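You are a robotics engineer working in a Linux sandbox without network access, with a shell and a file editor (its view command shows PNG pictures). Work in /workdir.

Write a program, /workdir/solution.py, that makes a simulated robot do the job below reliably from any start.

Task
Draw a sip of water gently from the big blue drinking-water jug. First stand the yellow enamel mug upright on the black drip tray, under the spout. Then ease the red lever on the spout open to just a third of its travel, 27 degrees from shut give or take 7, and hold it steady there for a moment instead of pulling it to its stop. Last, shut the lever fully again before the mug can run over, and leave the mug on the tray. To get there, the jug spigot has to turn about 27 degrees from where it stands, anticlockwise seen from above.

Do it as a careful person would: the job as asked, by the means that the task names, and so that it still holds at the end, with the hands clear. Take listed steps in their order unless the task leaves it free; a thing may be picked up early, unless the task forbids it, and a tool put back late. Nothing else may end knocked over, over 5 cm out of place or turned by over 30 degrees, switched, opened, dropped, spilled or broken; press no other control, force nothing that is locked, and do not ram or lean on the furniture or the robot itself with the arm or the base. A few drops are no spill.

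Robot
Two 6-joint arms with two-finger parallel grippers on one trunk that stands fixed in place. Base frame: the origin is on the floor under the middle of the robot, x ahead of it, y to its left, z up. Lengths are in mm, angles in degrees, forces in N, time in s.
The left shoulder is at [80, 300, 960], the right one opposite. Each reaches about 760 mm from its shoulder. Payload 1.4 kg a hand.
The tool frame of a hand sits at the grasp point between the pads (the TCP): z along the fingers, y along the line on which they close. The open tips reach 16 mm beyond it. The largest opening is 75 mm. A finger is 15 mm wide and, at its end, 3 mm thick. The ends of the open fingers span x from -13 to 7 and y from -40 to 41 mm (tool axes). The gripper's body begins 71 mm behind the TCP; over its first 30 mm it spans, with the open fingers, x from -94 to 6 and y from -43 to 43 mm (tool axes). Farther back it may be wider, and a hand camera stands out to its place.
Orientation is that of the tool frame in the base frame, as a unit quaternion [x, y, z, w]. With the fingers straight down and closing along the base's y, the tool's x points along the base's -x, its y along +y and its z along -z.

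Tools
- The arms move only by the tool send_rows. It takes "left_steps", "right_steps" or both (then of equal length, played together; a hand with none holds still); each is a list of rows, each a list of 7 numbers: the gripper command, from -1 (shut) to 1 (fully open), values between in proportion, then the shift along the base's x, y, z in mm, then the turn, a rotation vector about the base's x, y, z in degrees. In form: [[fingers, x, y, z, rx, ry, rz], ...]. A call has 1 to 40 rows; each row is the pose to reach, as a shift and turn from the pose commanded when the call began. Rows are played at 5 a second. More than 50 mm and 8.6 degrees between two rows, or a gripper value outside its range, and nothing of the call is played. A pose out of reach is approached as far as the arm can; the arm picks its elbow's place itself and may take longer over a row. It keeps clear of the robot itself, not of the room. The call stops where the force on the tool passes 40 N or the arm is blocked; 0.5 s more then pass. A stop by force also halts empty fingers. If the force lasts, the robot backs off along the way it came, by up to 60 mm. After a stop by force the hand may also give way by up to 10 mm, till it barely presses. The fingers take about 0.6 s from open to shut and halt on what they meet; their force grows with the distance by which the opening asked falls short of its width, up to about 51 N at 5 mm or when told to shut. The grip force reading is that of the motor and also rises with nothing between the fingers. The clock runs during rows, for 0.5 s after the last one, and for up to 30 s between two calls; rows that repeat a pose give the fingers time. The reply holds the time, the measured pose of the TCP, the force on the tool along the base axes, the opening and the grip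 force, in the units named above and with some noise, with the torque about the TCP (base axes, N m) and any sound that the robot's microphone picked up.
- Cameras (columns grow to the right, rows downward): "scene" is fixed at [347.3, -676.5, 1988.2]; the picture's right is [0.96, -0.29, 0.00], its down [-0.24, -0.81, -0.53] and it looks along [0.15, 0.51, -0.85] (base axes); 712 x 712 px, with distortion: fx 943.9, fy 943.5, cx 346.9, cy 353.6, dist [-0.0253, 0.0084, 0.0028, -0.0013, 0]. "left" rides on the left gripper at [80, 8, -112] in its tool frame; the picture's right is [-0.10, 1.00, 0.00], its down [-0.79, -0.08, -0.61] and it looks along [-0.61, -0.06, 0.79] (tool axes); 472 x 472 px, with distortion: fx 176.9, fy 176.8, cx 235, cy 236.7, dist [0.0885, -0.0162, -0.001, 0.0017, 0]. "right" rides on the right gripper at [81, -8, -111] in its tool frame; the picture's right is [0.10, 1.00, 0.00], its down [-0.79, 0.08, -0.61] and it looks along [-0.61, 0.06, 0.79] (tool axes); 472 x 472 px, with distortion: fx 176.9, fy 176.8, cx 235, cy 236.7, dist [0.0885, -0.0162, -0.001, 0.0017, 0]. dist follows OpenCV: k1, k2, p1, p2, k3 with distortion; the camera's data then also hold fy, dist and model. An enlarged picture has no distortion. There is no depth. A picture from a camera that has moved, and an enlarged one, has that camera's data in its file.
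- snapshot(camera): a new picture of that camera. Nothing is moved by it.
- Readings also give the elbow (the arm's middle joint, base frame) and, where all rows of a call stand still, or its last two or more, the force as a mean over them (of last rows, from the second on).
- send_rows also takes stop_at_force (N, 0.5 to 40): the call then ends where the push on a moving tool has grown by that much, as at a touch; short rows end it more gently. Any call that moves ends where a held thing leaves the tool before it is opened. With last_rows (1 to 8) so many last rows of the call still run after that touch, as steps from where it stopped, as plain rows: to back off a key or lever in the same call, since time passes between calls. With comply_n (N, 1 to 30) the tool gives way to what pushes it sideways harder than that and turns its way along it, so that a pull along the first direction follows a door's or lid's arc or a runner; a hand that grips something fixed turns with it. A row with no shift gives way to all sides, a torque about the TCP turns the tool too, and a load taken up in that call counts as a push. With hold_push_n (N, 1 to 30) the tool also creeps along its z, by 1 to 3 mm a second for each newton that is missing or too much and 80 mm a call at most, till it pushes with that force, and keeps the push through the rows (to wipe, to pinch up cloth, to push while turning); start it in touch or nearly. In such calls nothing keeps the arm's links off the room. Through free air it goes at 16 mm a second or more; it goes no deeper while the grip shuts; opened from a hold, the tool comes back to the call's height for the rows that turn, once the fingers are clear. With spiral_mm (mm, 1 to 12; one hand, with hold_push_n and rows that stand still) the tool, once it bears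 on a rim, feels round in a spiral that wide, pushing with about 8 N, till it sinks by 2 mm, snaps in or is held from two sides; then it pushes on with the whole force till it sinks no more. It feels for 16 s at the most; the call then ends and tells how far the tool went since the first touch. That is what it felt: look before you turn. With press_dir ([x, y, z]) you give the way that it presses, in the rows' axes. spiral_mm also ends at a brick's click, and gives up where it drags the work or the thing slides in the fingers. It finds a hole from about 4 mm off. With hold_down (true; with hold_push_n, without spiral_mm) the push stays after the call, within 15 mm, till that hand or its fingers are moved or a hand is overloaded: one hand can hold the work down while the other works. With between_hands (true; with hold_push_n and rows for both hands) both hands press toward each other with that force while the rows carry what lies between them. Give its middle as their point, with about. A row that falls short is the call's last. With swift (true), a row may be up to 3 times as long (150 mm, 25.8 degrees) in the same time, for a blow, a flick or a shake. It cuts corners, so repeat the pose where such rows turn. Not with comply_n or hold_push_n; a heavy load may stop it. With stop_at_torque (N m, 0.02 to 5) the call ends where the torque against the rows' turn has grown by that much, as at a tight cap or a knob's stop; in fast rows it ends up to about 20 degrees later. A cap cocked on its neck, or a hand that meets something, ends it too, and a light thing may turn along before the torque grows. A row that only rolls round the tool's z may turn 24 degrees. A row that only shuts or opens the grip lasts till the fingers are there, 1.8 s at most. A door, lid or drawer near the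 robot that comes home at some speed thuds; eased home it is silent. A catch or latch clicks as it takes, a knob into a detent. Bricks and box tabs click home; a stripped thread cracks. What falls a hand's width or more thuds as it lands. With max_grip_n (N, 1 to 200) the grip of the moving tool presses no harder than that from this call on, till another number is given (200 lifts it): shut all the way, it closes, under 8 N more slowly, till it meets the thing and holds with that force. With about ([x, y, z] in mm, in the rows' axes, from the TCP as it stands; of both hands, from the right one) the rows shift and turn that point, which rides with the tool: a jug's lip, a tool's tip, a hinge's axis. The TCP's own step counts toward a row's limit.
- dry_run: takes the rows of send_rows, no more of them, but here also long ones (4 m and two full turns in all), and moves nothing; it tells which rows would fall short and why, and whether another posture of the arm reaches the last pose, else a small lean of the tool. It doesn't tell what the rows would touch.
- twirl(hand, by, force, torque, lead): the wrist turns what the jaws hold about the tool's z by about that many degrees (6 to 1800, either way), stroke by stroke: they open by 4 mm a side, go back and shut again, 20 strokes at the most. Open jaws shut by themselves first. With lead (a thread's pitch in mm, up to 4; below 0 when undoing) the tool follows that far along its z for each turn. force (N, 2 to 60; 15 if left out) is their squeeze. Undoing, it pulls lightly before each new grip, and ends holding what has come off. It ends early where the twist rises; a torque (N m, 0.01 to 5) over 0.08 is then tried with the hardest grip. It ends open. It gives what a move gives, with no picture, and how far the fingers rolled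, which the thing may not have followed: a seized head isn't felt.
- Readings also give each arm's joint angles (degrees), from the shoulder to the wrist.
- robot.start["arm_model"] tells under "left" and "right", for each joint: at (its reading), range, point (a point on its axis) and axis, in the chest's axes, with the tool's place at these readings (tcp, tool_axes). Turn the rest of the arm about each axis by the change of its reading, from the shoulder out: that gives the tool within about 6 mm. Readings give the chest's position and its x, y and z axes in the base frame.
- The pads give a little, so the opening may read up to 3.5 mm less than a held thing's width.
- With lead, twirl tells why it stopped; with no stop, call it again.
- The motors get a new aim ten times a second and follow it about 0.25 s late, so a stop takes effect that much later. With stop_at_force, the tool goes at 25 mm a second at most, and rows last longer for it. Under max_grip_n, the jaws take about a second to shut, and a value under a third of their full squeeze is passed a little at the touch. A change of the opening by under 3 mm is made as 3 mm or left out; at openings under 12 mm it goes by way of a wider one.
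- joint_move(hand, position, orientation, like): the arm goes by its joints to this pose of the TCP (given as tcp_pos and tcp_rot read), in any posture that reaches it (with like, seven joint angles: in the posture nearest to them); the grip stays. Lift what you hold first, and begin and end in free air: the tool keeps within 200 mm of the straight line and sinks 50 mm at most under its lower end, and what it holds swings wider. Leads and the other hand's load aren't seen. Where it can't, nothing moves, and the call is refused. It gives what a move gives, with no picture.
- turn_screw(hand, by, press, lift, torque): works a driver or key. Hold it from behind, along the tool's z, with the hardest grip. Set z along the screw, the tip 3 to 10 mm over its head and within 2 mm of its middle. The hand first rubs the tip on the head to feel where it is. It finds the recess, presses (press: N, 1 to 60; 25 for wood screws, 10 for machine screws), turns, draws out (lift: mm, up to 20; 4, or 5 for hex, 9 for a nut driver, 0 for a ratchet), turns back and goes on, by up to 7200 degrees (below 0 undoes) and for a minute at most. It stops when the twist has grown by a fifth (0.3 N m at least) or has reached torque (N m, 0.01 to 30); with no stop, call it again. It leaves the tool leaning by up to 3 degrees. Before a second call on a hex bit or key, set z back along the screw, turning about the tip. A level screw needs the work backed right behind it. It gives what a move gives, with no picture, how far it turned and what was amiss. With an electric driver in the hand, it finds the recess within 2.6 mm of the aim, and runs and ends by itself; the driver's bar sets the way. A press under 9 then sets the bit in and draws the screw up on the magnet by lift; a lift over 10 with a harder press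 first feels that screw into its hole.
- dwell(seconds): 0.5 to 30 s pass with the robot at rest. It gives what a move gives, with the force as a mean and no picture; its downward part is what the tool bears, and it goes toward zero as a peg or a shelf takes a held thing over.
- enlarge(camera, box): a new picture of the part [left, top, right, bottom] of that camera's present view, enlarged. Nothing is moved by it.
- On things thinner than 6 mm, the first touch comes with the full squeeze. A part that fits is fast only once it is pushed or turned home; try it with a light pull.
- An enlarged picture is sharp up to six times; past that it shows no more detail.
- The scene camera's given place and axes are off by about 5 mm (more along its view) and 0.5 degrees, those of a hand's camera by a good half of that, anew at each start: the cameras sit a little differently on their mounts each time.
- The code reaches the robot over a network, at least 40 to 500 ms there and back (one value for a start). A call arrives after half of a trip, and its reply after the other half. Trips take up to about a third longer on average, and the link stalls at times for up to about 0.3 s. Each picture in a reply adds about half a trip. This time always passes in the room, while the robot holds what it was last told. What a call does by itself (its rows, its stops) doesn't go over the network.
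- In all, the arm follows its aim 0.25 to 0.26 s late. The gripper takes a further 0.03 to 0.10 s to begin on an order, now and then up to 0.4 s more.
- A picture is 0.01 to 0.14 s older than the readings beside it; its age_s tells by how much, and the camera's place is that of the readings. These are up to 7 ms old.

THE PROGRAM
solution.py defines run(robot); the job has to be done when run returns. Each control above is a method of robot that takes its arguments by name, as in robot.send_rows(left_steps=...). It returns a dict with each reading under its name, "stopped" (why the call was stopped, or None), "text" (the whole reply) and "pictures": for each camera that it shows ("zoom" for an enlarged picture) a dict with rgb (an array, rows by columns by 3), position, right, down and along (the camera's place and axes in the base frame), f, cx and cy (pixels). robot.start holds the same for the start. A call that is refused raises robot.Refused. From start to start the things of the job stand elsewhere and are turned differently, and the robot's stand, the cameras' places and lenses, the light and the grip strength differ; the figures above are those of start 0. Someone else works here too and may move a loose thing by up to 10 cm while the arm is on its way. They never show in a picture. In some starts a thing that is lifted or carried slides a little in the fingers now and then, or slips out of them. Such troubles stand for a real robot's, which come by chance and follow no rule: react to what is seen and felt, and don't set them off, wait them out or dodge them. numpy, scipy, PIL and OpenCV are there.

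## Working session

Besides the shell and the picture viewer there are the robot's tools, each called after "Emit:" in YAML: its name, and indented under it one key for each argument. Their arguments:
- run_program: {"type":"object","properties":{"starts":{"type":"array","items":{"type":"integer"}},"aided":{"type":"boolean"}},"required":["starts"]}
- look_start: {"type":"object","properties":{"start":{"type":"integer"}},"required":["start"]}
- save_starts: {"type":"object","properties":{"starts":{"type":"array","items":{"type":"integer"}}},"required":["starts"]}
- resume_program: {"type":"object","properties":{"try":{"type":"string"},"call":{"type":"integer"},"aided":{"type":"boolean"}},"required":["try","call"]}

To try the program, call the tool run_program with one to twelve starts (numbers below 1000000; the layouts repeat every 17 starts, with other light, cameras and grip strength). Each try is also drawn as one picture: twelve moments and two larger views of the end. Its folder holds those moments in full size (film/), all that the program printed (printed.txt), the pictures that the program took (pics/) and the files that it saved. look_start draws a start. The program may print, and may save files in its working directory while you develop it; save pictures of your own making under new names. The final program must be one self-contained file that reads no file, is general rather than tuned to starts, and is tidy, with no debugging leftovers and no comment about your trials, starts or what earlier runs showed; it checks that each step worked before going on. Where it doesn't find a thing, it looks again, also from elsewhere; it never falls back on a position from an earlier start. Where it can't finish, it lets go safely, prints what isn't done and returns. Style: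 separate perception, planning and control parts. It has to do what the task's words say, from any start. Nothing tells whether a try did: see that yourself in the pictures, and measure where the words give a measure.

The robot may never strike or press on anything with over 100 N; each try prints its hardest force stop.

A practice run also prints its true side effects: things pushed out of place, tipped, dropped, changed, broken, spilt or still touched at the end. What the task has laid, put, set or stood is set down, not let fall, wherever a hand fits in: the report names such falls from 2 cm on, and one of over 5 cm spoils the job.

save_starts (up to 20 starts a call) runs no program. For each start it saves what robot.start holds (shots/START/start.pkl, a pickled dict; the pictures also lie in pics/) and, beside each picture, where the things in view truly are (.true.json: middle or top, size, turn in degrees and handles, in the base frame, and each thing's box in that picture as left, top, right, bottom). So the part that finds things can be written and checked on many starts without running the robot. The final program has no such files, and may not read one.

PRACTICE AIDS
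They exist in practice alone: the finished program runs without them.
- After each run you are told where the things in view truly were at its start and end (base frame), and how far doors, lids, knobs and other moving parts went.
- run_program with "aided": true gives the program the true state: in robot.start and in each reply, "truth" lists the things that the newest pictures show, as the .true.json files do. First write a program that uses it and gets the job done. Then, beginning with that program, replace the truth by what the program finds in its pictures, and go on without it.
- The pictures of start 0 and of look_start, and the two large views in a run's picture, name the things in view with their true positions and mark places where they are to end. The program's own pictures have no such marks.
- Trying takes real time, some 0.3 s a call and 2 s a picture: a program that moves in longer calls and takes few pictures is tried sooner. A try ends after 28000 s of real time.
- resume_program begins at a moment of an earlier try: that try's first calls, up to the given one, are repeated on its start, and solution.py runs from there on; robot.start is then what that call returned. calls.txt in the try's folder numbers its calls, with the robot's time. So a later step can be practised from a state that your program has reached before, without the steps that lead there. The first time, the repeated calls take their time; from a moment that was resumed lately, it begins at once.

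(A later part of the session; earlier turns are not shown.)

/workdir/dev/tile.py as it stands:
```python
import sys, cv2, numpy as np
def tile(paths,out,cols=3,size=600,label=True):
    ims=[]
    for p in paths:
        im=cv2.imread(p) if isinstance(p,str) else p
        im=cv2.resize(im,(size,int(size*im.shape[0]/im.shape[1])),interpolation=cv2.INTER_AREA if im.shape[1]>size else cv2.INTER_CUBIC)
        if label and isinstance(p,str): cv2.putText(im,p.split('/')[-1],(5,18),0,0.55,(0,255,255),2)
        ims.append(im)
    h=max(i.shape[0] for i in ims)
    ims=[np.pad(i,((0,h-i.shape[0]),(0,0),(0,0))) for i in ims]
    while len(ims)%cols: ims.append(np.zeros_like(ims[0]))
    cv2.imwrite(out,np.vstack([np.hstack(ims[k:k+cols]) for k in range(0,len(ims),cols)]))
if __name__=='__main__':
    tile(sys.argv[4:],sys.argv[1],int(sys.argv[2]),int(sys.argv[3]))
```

```bash
cd /workdir; ls; ls runs | tail -30; ls runs/022_start208 runs/022_start208/pics | head -80; cat runs/022_start208/printed.txt; cat runs/022_start208/calls.txt | cut -c1-220 | head -120
```

```text
build.sh
dev
pics
runs
shots
solution.py
src
start0
018_start47
018_start51
018_start55
019_start10
019_start15
019_start46
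019_start47
019_start51
019_start55
020_start46
020_start47
020_start51
020_start55
021_start43
021_start48
021_start49
021_start51
021_start55
022_start200
022_start201
022_start202
022_start203
022_start204
022_start205
022_start206
022_start207
022_start208
022_start209
022_start210
022_start211
runs/022_start208:
calls.txt
film
film.png
pics
printed.txt
solution.py

runs/022_start208/pics:
000_left.json
000_left.png
000_right.json
000_right.png
000_scene.json
000_scene.png
006_scene.json
006_scene.png
010_scene.json
010_scene.png
013_right.json
013_right.png
014_zoom.json
014_zoom.png
017_right.json
017_right.png
021_zoom.json
021_zoom.png
022_zoom.json
022_zoom.png
025_zoom.json
025_zoom.png
031_right.json
031_right.png
035_right.json
035_right.png
038_right.json
038_right.png
041_right.json
041_right.png
043_right.json
043_right.png
046_right.json
046_right.png
050_right.json
050_right.png
053_right.json
053_right.png
056_right.json
056_right.png
058_right.json
058_right.png
060_right.json
060_right.png
062_right.json
062_right.png
078_scene.json
078_scene.png
082_scene.json
082_scene.png
Setback: a pose is out of reach
Setback: a pose is out of reach
Setback: a pose is out of reach
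Setback: a pose is out of reach
Setback: a pose is out of reach
Setback: a pose is out of reach
Not done: the mug does not stand under the spout; the lever has not been held at a third of its travel; the lever is not shut.
1 1.2 s send_rows
2 4.8 s send_rows
3 6.0 s send_rows
4 9.6 s send_rows
5 9.7 s snapshot
6 12.5 s send_rows
7 15.1 s send_rows
8 15.2 s snapshot
9 20.9 s send_rows
10 21.0 s snapshot
11 21.2 s enlarge
12 24.3 s send_rows
13 25.1 s send_rows
14 25.2 s snapshot
15 28.7 s send_rows
16 32.5 s send_rows
17 32.6 s enlarge
18 32.7 s enlarge
19 34.2 s send_rows
20 34.3 s enlarge
21 35.4 s send_rows
22 40.3 s send_rows
23 41.1 s send_rows
24 41.9 s send_rows
25 42.0 s snapshot
26 45.0 s send_rows
27 45.9 s send_rows
28 46.0 s snapshot
29 48.6 s send_rows
30 49.4 s send_rows
31 49.5 s snapshot
32 51.2 s send_rows
33 51.3 s snapshot
34 52.9 s send_rows
35 52.9 s snapshot
36 54.2 s send_rows
37 55.2 s send_rows
38 55.3 s snapshot
39 57.1 s send_rows
40 57.9 s send_rows
41 58.0 s snapshot
42 59.8 s send_rows
43 60.6 s send_rows
44 60.7 s snapshot
45 62.7 s send_rows
46 62.7 s snapshot
47 64.6 s send_rows
48 64.7 s snapshot
49 66.1 s send_rows
50 66.2 s snapshot
51 67.7 s send_rows
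52 67.7 s snapshot
53 68.6 s send_rows
54 69.4 s send_rows
55 70.2 s send_rows
56 71.0 s send_rows
57 72.3 s send_rows
58 73.3 s send_rows
59 74.3 s send_rows
60 75.7 s send_rows
61 76.7 s send_rows
62 79.1 s send_rows
63 84.3 s send_rows
64 84.4 s snapshot
65 87.0 s send_rows
66 89.4 s send_rows
67 89.5 s snapshot
68 92.1 s send_rows
69 94.9 s send_rows
```

View /workdir/runs/022_start208/film.png

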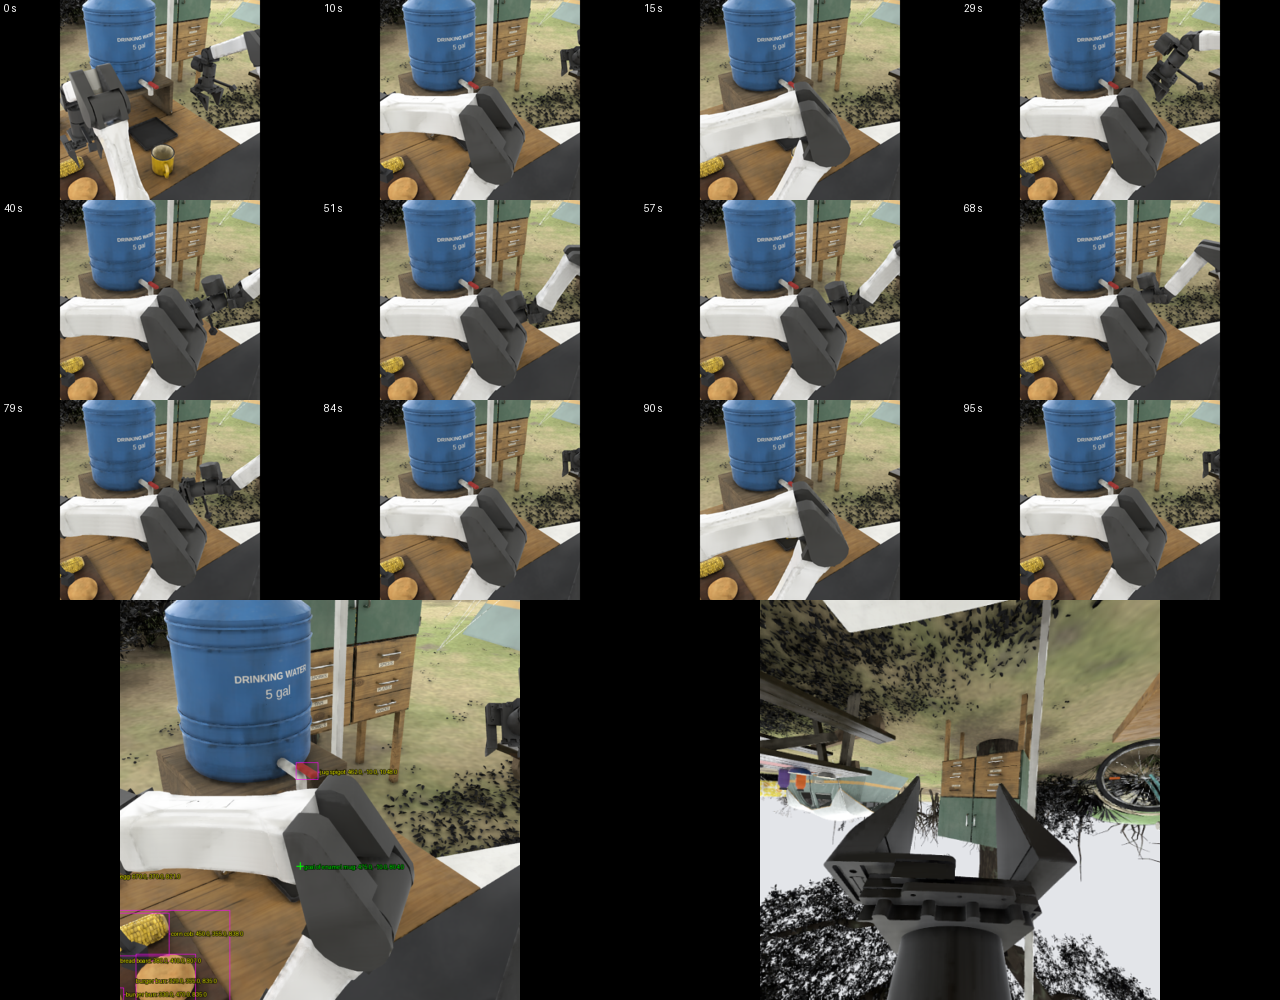

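```bash
cd /workdir; cat src/50_job.py
```

```text
# ----------------------------------------------------------------------------
# The job
# ----------------------------------------------------------------------------
PARK_ANGLES = (35.0, 65.0)
LOOKOUTS = ((-25.0, 280.0, 1230.0, 58.0), (-25.0, 300.0, 1010.0, 30.0))     # see Arm.aside
RELAY_SPOTS = np.array([(-160.0, 60.0, 0.0), (-160.0, 0.0, 0.0), (-160.0, -60.0, 0.0),
                        (-160.0, 150.0, 0.0), (-160.0, -150.0, 0.0)])       # in the site's frame
TRAY_PLAY = TRAY_HALF - MUG_RADIUS - 8.0    # how far from the tray's middle the mug stands flat on it
RIM_OPENING, LEVER_OPENING = 34.0, 50.0
RIM_FORCE, LEVER_FORCE = 200.0, 35.0
LEVER_SLACK = 1.0                           # by which the lever trails the hand that turns it
SHUT_PLAY = 2.5                             # within which the lever counts as shut
SURPRISE = 25.0                             # a mug that is seen this far from its place has been moved
HOLD_SECONDS = 3.0
MOST_SETBACKS, MOST_PLACINGS, MOST_OPENINGS = 12, 8, 2


@dataclass
class Mug:
    foot: np.ndarray        # in the site's frame, on the table's level
    handle: np.ndarray      # evidence for each of HANDLE_YAWS
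    sure: bool              # seen by the scene camera, or by a hand from close by


def lowest(mug):
    """Height of the lowest point of a leaning mug."""
    return mug.p[2] - (MUG_RADIUS - MUG_FILLET) * np.sin(np.radians(mug.lean))


class Job:
    def __init__(self, robot):
        self.robot = robot
        self.hands = [Hand(robot, name) for name in ("right", "left")]
        self.site = None            # as first seen, with the lever shut
        self.site_sure = False      # seen by the scene camera
        self.tray = None            # its pose in the site's frame
        self.mug = None             # as last known
        self.lever_angle = 0.0
        self.survey_due = True
        self.sipped = False
        self.setbacks = self.placings = self.openings = 0

    # -- The order of work ---------------------------------------------------

    def next_step(self):
        if abs(self.lever_angle) > SHUT_PLAY:
            return self.shut_lever
        if self.survey_due:
            return self.survey
        if not self.mug.sure:
            return self.inspect_mug
        if not self.under_spout(self.mug.foot):
            return self.move_mug if self.placings < MOST_PLACINGS else None
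        return self.draw_sip if not self.sipped and self.openings < MOST_OPENINGS else None

    def work(self):
        while self.setbacks < MOST_SETBACKS and (step := self.next_step()):
            try:
                step()
            except (Setback, self.robot.Refused) as setback:
                print("Setback:", setback)
                self.setbacks += 1
                self.survey_due = True
        with suppress(Setback, self.robot.Refused):
            self.park(self.hands)

    def undone(self):
        """What is not done, or not seen to be."""
        placed = self.mug and self.mug.sure and self.under_spout(self.mug.foot)
        steps = (("the mug does not stand under the spout", placed),
                 ("the lever has not been held at a third of its travel", self.sipped),
                 ("the lever is not shut", abs(self.lever_angle) <= SHUT_PLAY))
        return [words for words, done in steps if not done]

    def park(self, hands, angle=PARK_ANGLES[0]):
        for hand in hands:
            if hand.pose.p[2] < TABLE_Z + TRANSIT_HEIGHT + 20.0:
                hand.move(hand.pose.shifted(UP * 60.0), BRISK, 15.0)
            hand.travel(hand.arm.aside(angle), self.site, tolerance=25.0)

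    # -- Looking round -------------------------------------------------------

    def scene(self):
        return View(self.robot.snapshot(camera="scene")["pictures"]["scene"])

    def survey(self):
        """Find the lever, the tray and the mug, from one place after another."""
        self.survey_due = False
        for angle in PARK_ANGLES:
            self.park(self.hands, angle)
            view = self.scene()
            if self.study(view, find_lever(view), from_scene=True):
                return
        if self.mug:
            self.mug.sure = False
            return
        for hand in self.hands:
            for lookout in LOOKOUTS:
                hand.travel(hand.arm.aside(*lookout), self.site)
                if self.study(*hand.view_from_afar(), from_scene=False):
                    return
            self.park([hand])
        raise Setback("the lever, the tray or the mug is not to be seen")

    def study(self, view, lever, from_scene):
        """Take in what a view of the table shows; tells whether that includes the mug."""
        sure = from_scene and lever is not None
        if lever and (self.site is None or sure and not self.site_sure):
            self.site, self.site_sure = site_of(lever, lever.yaw), sure
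        if self.site is None:
            return False
        if sure:
            self.lever_angle = wrap(lever.yaw - self.site.yaw)
        site = site_of(lever, self.site.yaw) if lever else self.site
        tray = find_tray(view, site) if sure or self.tray is None else None
        if tray:
            self.tray = site.inverse() @ tray.pose
        mug = self.spot_mug(view, site) if self.tray else None
        if mug:
            self.note_mug(level(site.local(mug.p)), handle_evidence(view, mug), sure)
        return bool(mug)

    @staticmethod
    def spot_mug(view, site):
        seen = find_mug(view, grid_around(site.p + UP * TRAY_FLOOR / 2, 450.0, 10.0), (15, 15, 0, 0, 0, 0))
        return seen and seen.pose

    def note_mug(self, foot, handle, sure):
        """What was known of the handle counts as long as the mug has stayed."""
        if self.mug and np.linalg.norm(foot - self.mug.foot) < SURPRISE:
            handle = handle + 0.7 * self.mug.handle
        self.mug = Mug(foot, handle, sure)

    def off_tray_middle(self, foot):
        return np.abs(self.tray.local(foot)[:2]).max()

    def stands_flat(self, foot):
        return not TRAY_PLAY < self.off_tray_middle(foot) < TRAY_HALF + MUG_RADIUS + 5.0

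    def floor_under(self, foot):
        """Height over the table of the lowest point of a mug that stands there."""
        return TRAY_FLOOR if self.off_tray_middle(foot) < TRAY_HALF else 0.0

    def spot(self):
        """The place on the tray that is nearest under the spout."""
        play = TRAY_PLAY - 8.0
        return level(self.tray.place(np.clip(self.tray.local(np.zeros(3)), -play, play)))

    def under_spout(self, foot):
        """The longer it takes to get the mug there, the more of its mouth is made use of."""
        near_enough = 25.0 if self.openings else min(9.0 + 4.0 * (self.placings + self.setbacks), 25.0)
        return np.linalg.norm(foot) < near_enough and self.off_tray_middle(foot) <= TRAY_PLAY + 3.0

    # -- The mug -------------------------------------------------------------

    def standing(self, site, foot):
        return site.place(foot + UP * self.floor_under(foot))

    def choose_transfer(self):
        """Hand, way and goal: the spot under the spout, or one from where another hand can go on."""
        able = [hand for hand in self.hands if np.isfinite(Planner(hand.arm, self.site).lever_strain([]))]
        relays = (spot for spot in RELAY_SPOTS if np.linalg.norm(spot - self.mug.foot) > 40.0)
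        for goal in (self.spot(), *relays):
            options = []
            for hand in able:
                site = hand.site or self.site
                way = Planner(hand.arm, site).transfer(
                    self.standing(site, self.mug.foot), self.mug.handle, self.standing(site, goal))
                if way:
                    options.append((way.cost + (0.0 if hand.site else 3.0), hand, way))
            if options:
                return (*min(options, key=lambda option: option[0])[1:], goal)
        raise Setback("no hand can take the mug to the tray")

    def see_mug(self, hand, expected, radius):
        """The mug's pose as this hand's camera shows it, and what that tells of its handle."""
        view = hand.view()
        feet = grid_around(expected.p, radius, 8.0, heights=(-24.0, -12.0, 0.0, 12.0, 24.0))
        seen = find_mug(view, feet, (12, 12, 12, 4, 4, 0), expected)
        if seen is None:
            raise Setback("the hand's camera does not show the mug")
        handle = handle_evidence(view, seen.pose)
        flat = seen.pose.lean < 10.0 and self.stands_flat(level(hand.site.local(seen.pose.p)))
        return (hand.calibrate_skew(seen.pose) if flat else seen.pose), handle

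    def face_mug(self, hand, way):
        """Bring a hand to where the way to its grip begins and look at the mug from there."""
        self.park([other for other in self.hands if other is not hand])
        if hand.site is None:
            lever = self.meet_lever(hand)
            hand.move(backed(lever_grip(lever), LEVER_APPROACH[0]), BRISK, 10.0)
        expected = Pose.upright(self.standing(hand.site, self.mug.foot))
        hand.travel(backed(way.grip(expected, way.pick_azimuth), *RIM_APPROACH[0]), self.site, RIM_OPENING)
        known, self.mug = self.mug, None
        mug, handle = self.see_mug(hand, expected, 120.0)
        self.mug = known
        self.note_mug(level(hand.site.local(mug.p)), handle, sure=True)
        return mug

    def inspect_mug(self):
        self.face_mug(*self.choose_transfer()[:2])

    def move_mug(self):
        hand, way, goal = self.choose_transfer()
        foot = self.mug.foot
        mug = self.face_mug(hand, way)
        if np.linalg.norm(self.mug.foot - foot) > SURPRISE + 4.0 * self.setbacks:
            raise Setback("the mug is not where it was expected")
        if handle_nearness(self.mug.handle, way.pick_azimuth + 90.0 * way.side, HANDLE_GAP - 8.0) > 0.5:
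            raise Setback("the handle is in the fingers' way")
        self.survey_due = True
        mug = self.meet_mug(hand, way, mug)
        if np.linalg.norm(foot) < GATE:
            hand.site = hand.site.shifted(level(mug.p - hand.site.place(foot)))
        table = lowest(mug) - self.floor_under(foot)
        end = level(hand.site.place(goal)) + UP * (table + self.floor_under(goal))
        try:
            hand.grip(0.0, max_grip_n=RIM_FORCE)
            self.carry_mug(hand, way, mug, way.stations(mug.p, end, table), table)
        finally:
            self.leave_mug(hand, hand.pose)

    def meet_mug(self, hand, way, mug):
        """Bring the open fingers astride the mug's rim, looking at each step; gives the mug's pose."""
        try:
            for back, up in (*RIM_APPROACH[1:], (0.0, 0.0), (0.0, 0.0)):
                grip = way.grip(mug, way.pick_azimuth)
                if hand.miss(grip) < 2.5:
                    break
                hand.move(backed(grip, back, up), tolerance=4.0 if up else 2.5)
                expected, (mug, _) = mug, self.see_mug(hand, mug, 48.0)
                if np.linalg.norm(level(mug.p - expected.p)) > 15.0:
                    raise Setback("the mug has moved")
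        except Setback:
            self.leave_mug(hand, grip)
            raise
        return mug

    def check_hold(self, hand, held):
        """The mug's pose in the hand, seen anew."""
        if not 1.0 < hand.width < 16.0:
            raise Setback("the fingers do not hold the mug's wall")
        view = hand.view()
        seen = fit_mug(view, hand.pose @ held, (6, 6, 6, 5, 5, 0), 10.0)
        if seen is None:
            feet = grid_around(hand.pose.place(held.p), 24.0, 6.0, heights=(-24.0, -12.0, 0.0))
            seen = find_mug(view, feet, (10, 10, 10, 10, 10, 0))
        return hand.pose.inverse() @ seen.pose if seen else held

    def carry_mug(self, hand, way, mug, stations, table):
        """Take the gripped mug low over the table to its goal and set it down there."""
        held = self.check_hold(hand, hand.pose.inverse() @ mug)
        self.placings += 1
        try:
            for station, azimuth in stations:
                axes = tool_axes(azimuth, way.tilt)
                hanging = Pose(np.zeros(3), axes) @ held
                place = station - UP * lowest(hanging) - level(hanging.p)
                hand.move(Pose(place, axes), tolerance=4.0)
                held = self.check_hold(hand, held)
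                if (hand.pose @ held).lean > 25.0:
                    raise Setback("the mug is sliding out of the fingers")
                sag = min(station[2], table + LIFT_HEIGHT) - lowest(hand.pose @ held)
                if sag > 4.0:
                    hand.move(hand.pose.shifted(UP * sag), tolerance=4.0)
        finally:
            foot, swing = level(hand.site.local(hand.pose.place(held.p))), azimuth_of(hand.pose) - way.pick_azimuth
            self.mug = Mug(foot, np.interp(HANDLE_YAWS - swing, HANDLE_YAWS, self.mug.handle, period=360.0), False)
            if hand.width > 1.0:
                self.set_down(hand, held, table + self.floor_under(foot))

    @staticmethod
    def set_down(hand, held, floor):
        """Lower the mug till the hand sinks no more; a stall in the air is just the joints' friction."""
        start, stalls = hand.pose, 0
        for _ in range(16):
            before = hand.pose
            gap = lowest(before @ held) - floor
            below = Pose(level(start.p) + UP * (before.p[2] - max(5.0, gap / 2)), start.R)
            hand.follow(before, straight_line(before, below, *GENTLE))
            gap = lowest(hand.pose @ held) - floor
            stalls = stalls + 1 if before.p[2] - hand.pose.p[2] < 2.0 else 0
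            if stalls >= (3 if gap < 6.0 else 6):
                return

    @staticmethod
    def leave_mug(hand, grip):
        """Open the fingers and draw them out over the rim."""
        hand.grip(RIM_OPENING - 4.0)
        for back, up in ((0.0, 11.0), *RIM_APPROACH[::-1]):
            if hand.pose.p[2] < grip.p[2] + up:
                hand.move(backed(grip, back, up), tolerance=4.0 + back / 8.0, tries=6)

    # -- The lever -----------------------------------------------------------

    @staticmethod
    def see_lever(hand, expected, radius):
        for _ in range(2):
            seen = find_lever_ahead(hand.view(expected.place(LEVER_MIDDLE)), expected, radius)
            if seen:
                lever = hand.calibrate_skew(seen.pose)
                return Pose.upright(lever.p, lever.yaw)
            radius += 15.0
        raise Setback("the hand's camera does not show the lever")

    def meet_lever(self, hand):
        """Bring the open fingers up to the lever's end; gives the lever's pose as this hand has it."""
        lever = lever_of(hand.site or self.site)
        lever = lever.swung(lever.p, self.lever_angle)
        hand.travel(backed(lever_grip(lever), LEVER_APPROACH[0]), self.site, LEVER_OPENING)
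        if hand.site is None:
            hand.calibrate_camera()
        lever = self.see_lever(hand, lever, 45.0)
        hand.move(backed(lever_grip(lever), LEVER_APPROACH[1]), tolerance=4.0)
        lever = self.see_lever(hand, lever, 12.0)
        if not self.site_sure and not self.openings:
            self.site = site_of(Pose(level(lever.p) + UP * (TABLE_Z + LEVER_HEIGHT), lever.R), lever.yaw)
        hand.site = site_of(lever, self.site.yaw)
        return lever

    def draw_sip(self):
        self.work_lever(sip=True)

    def shut_lever(self):
        self.setbacks += 1
        self.work_lever(sip=False)

    def work_lever(self, sip):
        """Take the lever and shut it; for a sip, hold it open first."""
        angles = (-5.0, 0.0, self.lever_angle, SIP_ANGLE + 5.0)
        hand = min(self.hands, key=lambda hand: Planner(hand.arm, self.site).lever_strain(angles))
        self.park([other for other in self.hands if other is not hand])
        self.survey_due = True
        lever = self.meet_lever(hand)
        try:
            for _ in range(3):
                hand.move(lever_grip(lever), tolerance=2.5, tries=3)
                lever = self.see_lever(hand, lever, 6.0)
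                if hand.miss(lever_grip(lever)) < 3.5:
                    break
            mug = self.spot_mug(self.scene(), self.site) if sip else None
            if mug and np.linalg.norm(level(mug.p - self.site.p)) > 25.0:
                raise Setback("the mug is no longer under the spout")
            self.turn_lever(hand, lever, sip)
        finally:
            hand.grip(LEVER_OPENING)
            hand.move(backed(hand.pose, LEVER_APPROACH[0]), tolerance=8.0)

    def turn_lever(self, hand, lever, sip):
        shut = lever.yaw - self.lever_angle
        hand.grip(0.0, max_grip_n=LEVER_FORCE)
        if not 11.0 < hand.width < 22.0:
            raise Setback("the fingers do not hold the lever")
        try:
            if sip:
                self.openings += 1
                self.lever_angle = SIP_ANGLE
                self.swing(hand, lever.p, shut + SIP_ANGLE - 6.0, 4.0, 1)
                self.swing(hand, lever.p, shut + SIP_ANGLE + LEVER_SLACK, 1.5, 4)
                hand.hold_still(HOLD_SECONDS)
                self.sipped = abs(azimuth_of(hand.pose) - shut - LEVER_SLACK - SIP_ANGLE) < 4.0
        finally:
            self.swing(hand, lever.p, shut - 4.0, 3.0, 3)
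            self.lever_angle = max(azimuth_of(hand.pose) - shut, 0.0)

    @staticmethod
    def swing(hand, pivot, azimuth, tolerance, tries):
        """Turn the hand slowly about the lever's pivot."""
        for _ in range(tries):
            start, angle = hand.pose, azimuth - azimuth_of(hand.pose)
            if abs(angle) < tolerance:
                return
            parts = eased(int(np.ceil(1.5 * abs(angle) / GENTLE[1])))
            hand.follow(start, [start.swung(pivot, part * angle) for part in parts])


def run(robot):
    job = Job(robot)
    job.work()
    undone = job.undone()
    print("Not done: " + "; ".join(undone) + "." if undone else "Done: a sip is in the mug and the lever is shut.")
```

```bash
cd /workdir; python3 dev/tile.py /tmp/t208.png 3 520 runs/022_start208/pics/{000_scene,006_scene,010_scene,078_scene,082_scene,062_right}.png; cat runs/022_start208/pics/000_scene.json; cat dev/traytest.py | head -40; cat src/40_control.py
```

```text
{"position": [-223.2, 464.8, 1481.8], "right": [-0.593, -0.8052, 0.0], "down": [-0.4098, 0.3018, -0.8608], "along": [0.6931, -0.5105, -0.5089], "f": 839.7, "cx": 346.9, "cy": 353.6, "fy": 839.4, "dist": [-0.0253, 0.0084, 0.0028, -0.0013, 0], "model": "radial", "age_s": 0.046}import sys,json; sys.path.insert(0,'dev')
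from PIL import Image
exec(''.join(open(f'src/{n}.py').read()+'\n\n' for n in ('10_head','20_perception','30_planning')))
np.set_printoptions(precision=1,suppress=True,linewidth=160)
def load(p):
    d=json.load(open(p+'.json')); d['rgb']=np.array(Image.open(p+'.png').convert('RGB')); return View(d)
if __name__=='__main__':
    p=sys.argv[1]; v=load(p); l=Sighting(find_lever(v),1); site=site_of(l.pose,l.pose.yaw); t=find_tray(v,site); print(site.p,t.pose.p,t.support)
    a=cv2.resize(v.rgb,None,fx=3,fy=3,interpolation=cv2.INTER_CUBIC); b=cv2.resize(np.dstack([(np.clip((v.blackness()+3.6)/2,0,1)*255).astype(np.uint8)]*3),None,fx=3,fy=3)
    for im in (a,b):
        for pose,c in ((t.pose,(255,0,0)),(site,(0,255,0))):
            for q in v.project(pose.place(tray_outline(pose.local(v.pose.p))[0])): cv2.circle(im,tuple((q*3+1).astype(int)),1,c,-1)
    c=(v.project(site.p)*3).astype(int); s=(slice(max(c[1]-330,0),c[1]+330),slice(max(c[0]-400,0),c[0]+400))
    Image.fromarray(np.hstack([a[s],b[s]])).save('/tmp/t.png')
# ----------------------------------------------------------------------------
# Control
# ----------------------------------------------------------------------------
BRISK, GENTLE = (30.0, 6.0), (12.0, 3.5)    # most mm and degrees a row
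MAX_OPENING, MAX_ROWS, MAX_SKEW = 75.0, 40, 12.0


class Hand:
    """Moves one hand by its readings and takes its pictures."""

    def __init__(self, robot, name):
        self.robot, self.name, self.arm = robot, name, Arm(robot.start, name)
        self.opening = MAX_OPENING
        self.site = None                    # as this hand's readings and camera have it
        self.skew = np.eye(3)               # true tool axes in those that are read
        self.lens_error = np.zeros(3)       # true less given place of the camera, in tool axes
        self.note(robot.start)
        self.mount = self.read.inverse() @ View(robot.start["pictures"][name]).pose

    def note(self, reply):
        self.read = Pose(np.array(reply[self.name + "_tcp_pos"], float),
                         Rotation.from_quat(reply[self.name + "_tcp_rot"]).as_matrix())
        self.joints = np.array(reply[self.name + "_joint angles"], float)[self.arm.moving]
        self.width = reply[self.name + "_width"]
        if reply["stopped"]:
            raise Setback(f"the {self.name} hand was stopped: {reply['stopped']}")

    @property
    def pose(self):
        return Pose(self.read.p, self.read.R @ self.skew)

    def miss(self, goal):
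        """How far the hand is from a pose; a degree counts as a mm."""
        return max(np.linalg.norm(goal.p - self.pose.p), np.linalg.norm(turn_vector(goal.R @ self.pose.R.T)))

    def follow(self, start, poses, **options):
        """Shift and turn the hand as these poses do from start; what it trails by is kept.

        Tells whether the arm could take them all.
        """
        fingers = 2.0 * self.opening / MAX_OPENING - 1.0
        for first in range(0, len(poses), MAX_ROWS):
            batch = poses[first:first + MAX_ROWS]
            rows = [np.r_[fingers, pose.p - start.p, turn_vector(pose.R @ start.R.T)].tolist() for pose in batch]
            reply = self.robot.send_rows(**{self.name + "_steps": rows}, **options)
            self.note(reply)
            if "out of reach" in reply["text"]:
                return False
            start = batch[-1]
        return True

    def move(self, goal, pace=GENTLE, tolerance=2.5, tries=4):
        """Go straight to a pose and make up for what the soft joints fall short."""
        for _ in range(tries):
            if self.miss(goal) < tolerance:
                return
            self.follow(self.pose, straight_line(self.pose, goal, *pace))
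        if self.miss(goal) > tolerance + 15.0:
            raise Setback(f"the {self.name} hand does not get to its place")

    def travel(self, goal, site, opening=MAX_OPENING, tolerance=5.0):
        """Go to a pose through free air."""
        self.opening = opening
        planner, as_read = Planner(self.arm, self.site or site), Pose(goal.p, goal.R @ self.skew.T)
        for _ in range(3):
            start = self.arm.tools(self.joints[None])[0]
            if self.miss(goal) < tolerance or self.follow(start, planner.route(self.joints, as_read)):
                return self.move(goal, BRISK, tolerance, tries=2)
        raise Setback(f"the {self.name} arm cannot follow its route")

    def grip(self, opening, **options):
        self.opening = opening
        self.follow(self.pose, [self.pose] * 3, **options)

    def hold_still(self, seconds):
        self.note(self.robot.dwell(seconds=seconds))

    def view(self, towards=None):
        """A new picture; enlarged three times round a point if one is given."""
        if towards is None:
            view = View(self.robot.snapshot(camera=self.name)["pictures"][self.name])
        else:
            wide = View(self.robot.start["pictures"][self.name])
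            wide.pose = self.pose @ self.mount
            size = np.array(wide.r.shape[::-1])
            corner = np.clip(wide.project(towards) - size / 6, 0, size - size // 3).astype(int)
            box = np.r_[corner, corner + size // 3].tolist()
            view = View(self.robot.enlarge(camera=self.name, box=box)["pictures"]["zoom"])
        self.read = view.pose @ self.mount.inverse()
        view.pose = self.pose @ self.mount.shifted(self.lens_error)
        return view

    def view_from_afar(self):
        """A wide view and the lever in it, or None; the lever's known height mends the view's pitch."""
        view = self.view()
        guess = find_lever(view)
        lever = guess and range_lever(self.view(guess.place(LEVER_MIDDLE)), guess)
        if lever:
            mend = pitch_to_height(view.pose.p, lever.p, TABLE_Z + LEVER_HEIGHT)
            view.pose, lever = mend @ view.pose, mend @ lever
        return view, lever

    def calibrate_camera(self):
        """With the jug ahead: find the camera's true place from where the fingers show."""
        view = self.view(self.pose.place([0.0, 0.0, -5.0]))
        shift = find_fingers(view, self.pose, self.width)
        if shift is not None:
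            self.lens_error = self.lens_error - shift

    def calibrate_skew(self, thing):
        """Mend the hand's lean by a thing that is known to stand upright; gives its mended pose."""
        in_hand = self.pose.inverse() @ thing
        mend = turn(0.7 * np.degrees(np.cross(thing.R[:, 2], UP)))
        skew = turn_vector(self.read.R.T @ mend @ self.pose.R)
        self.skew = turn(skew / max(np.linalg.norm(skew) / MAX_SKEW, 1.0))
        return self.pose @ in_hand
```

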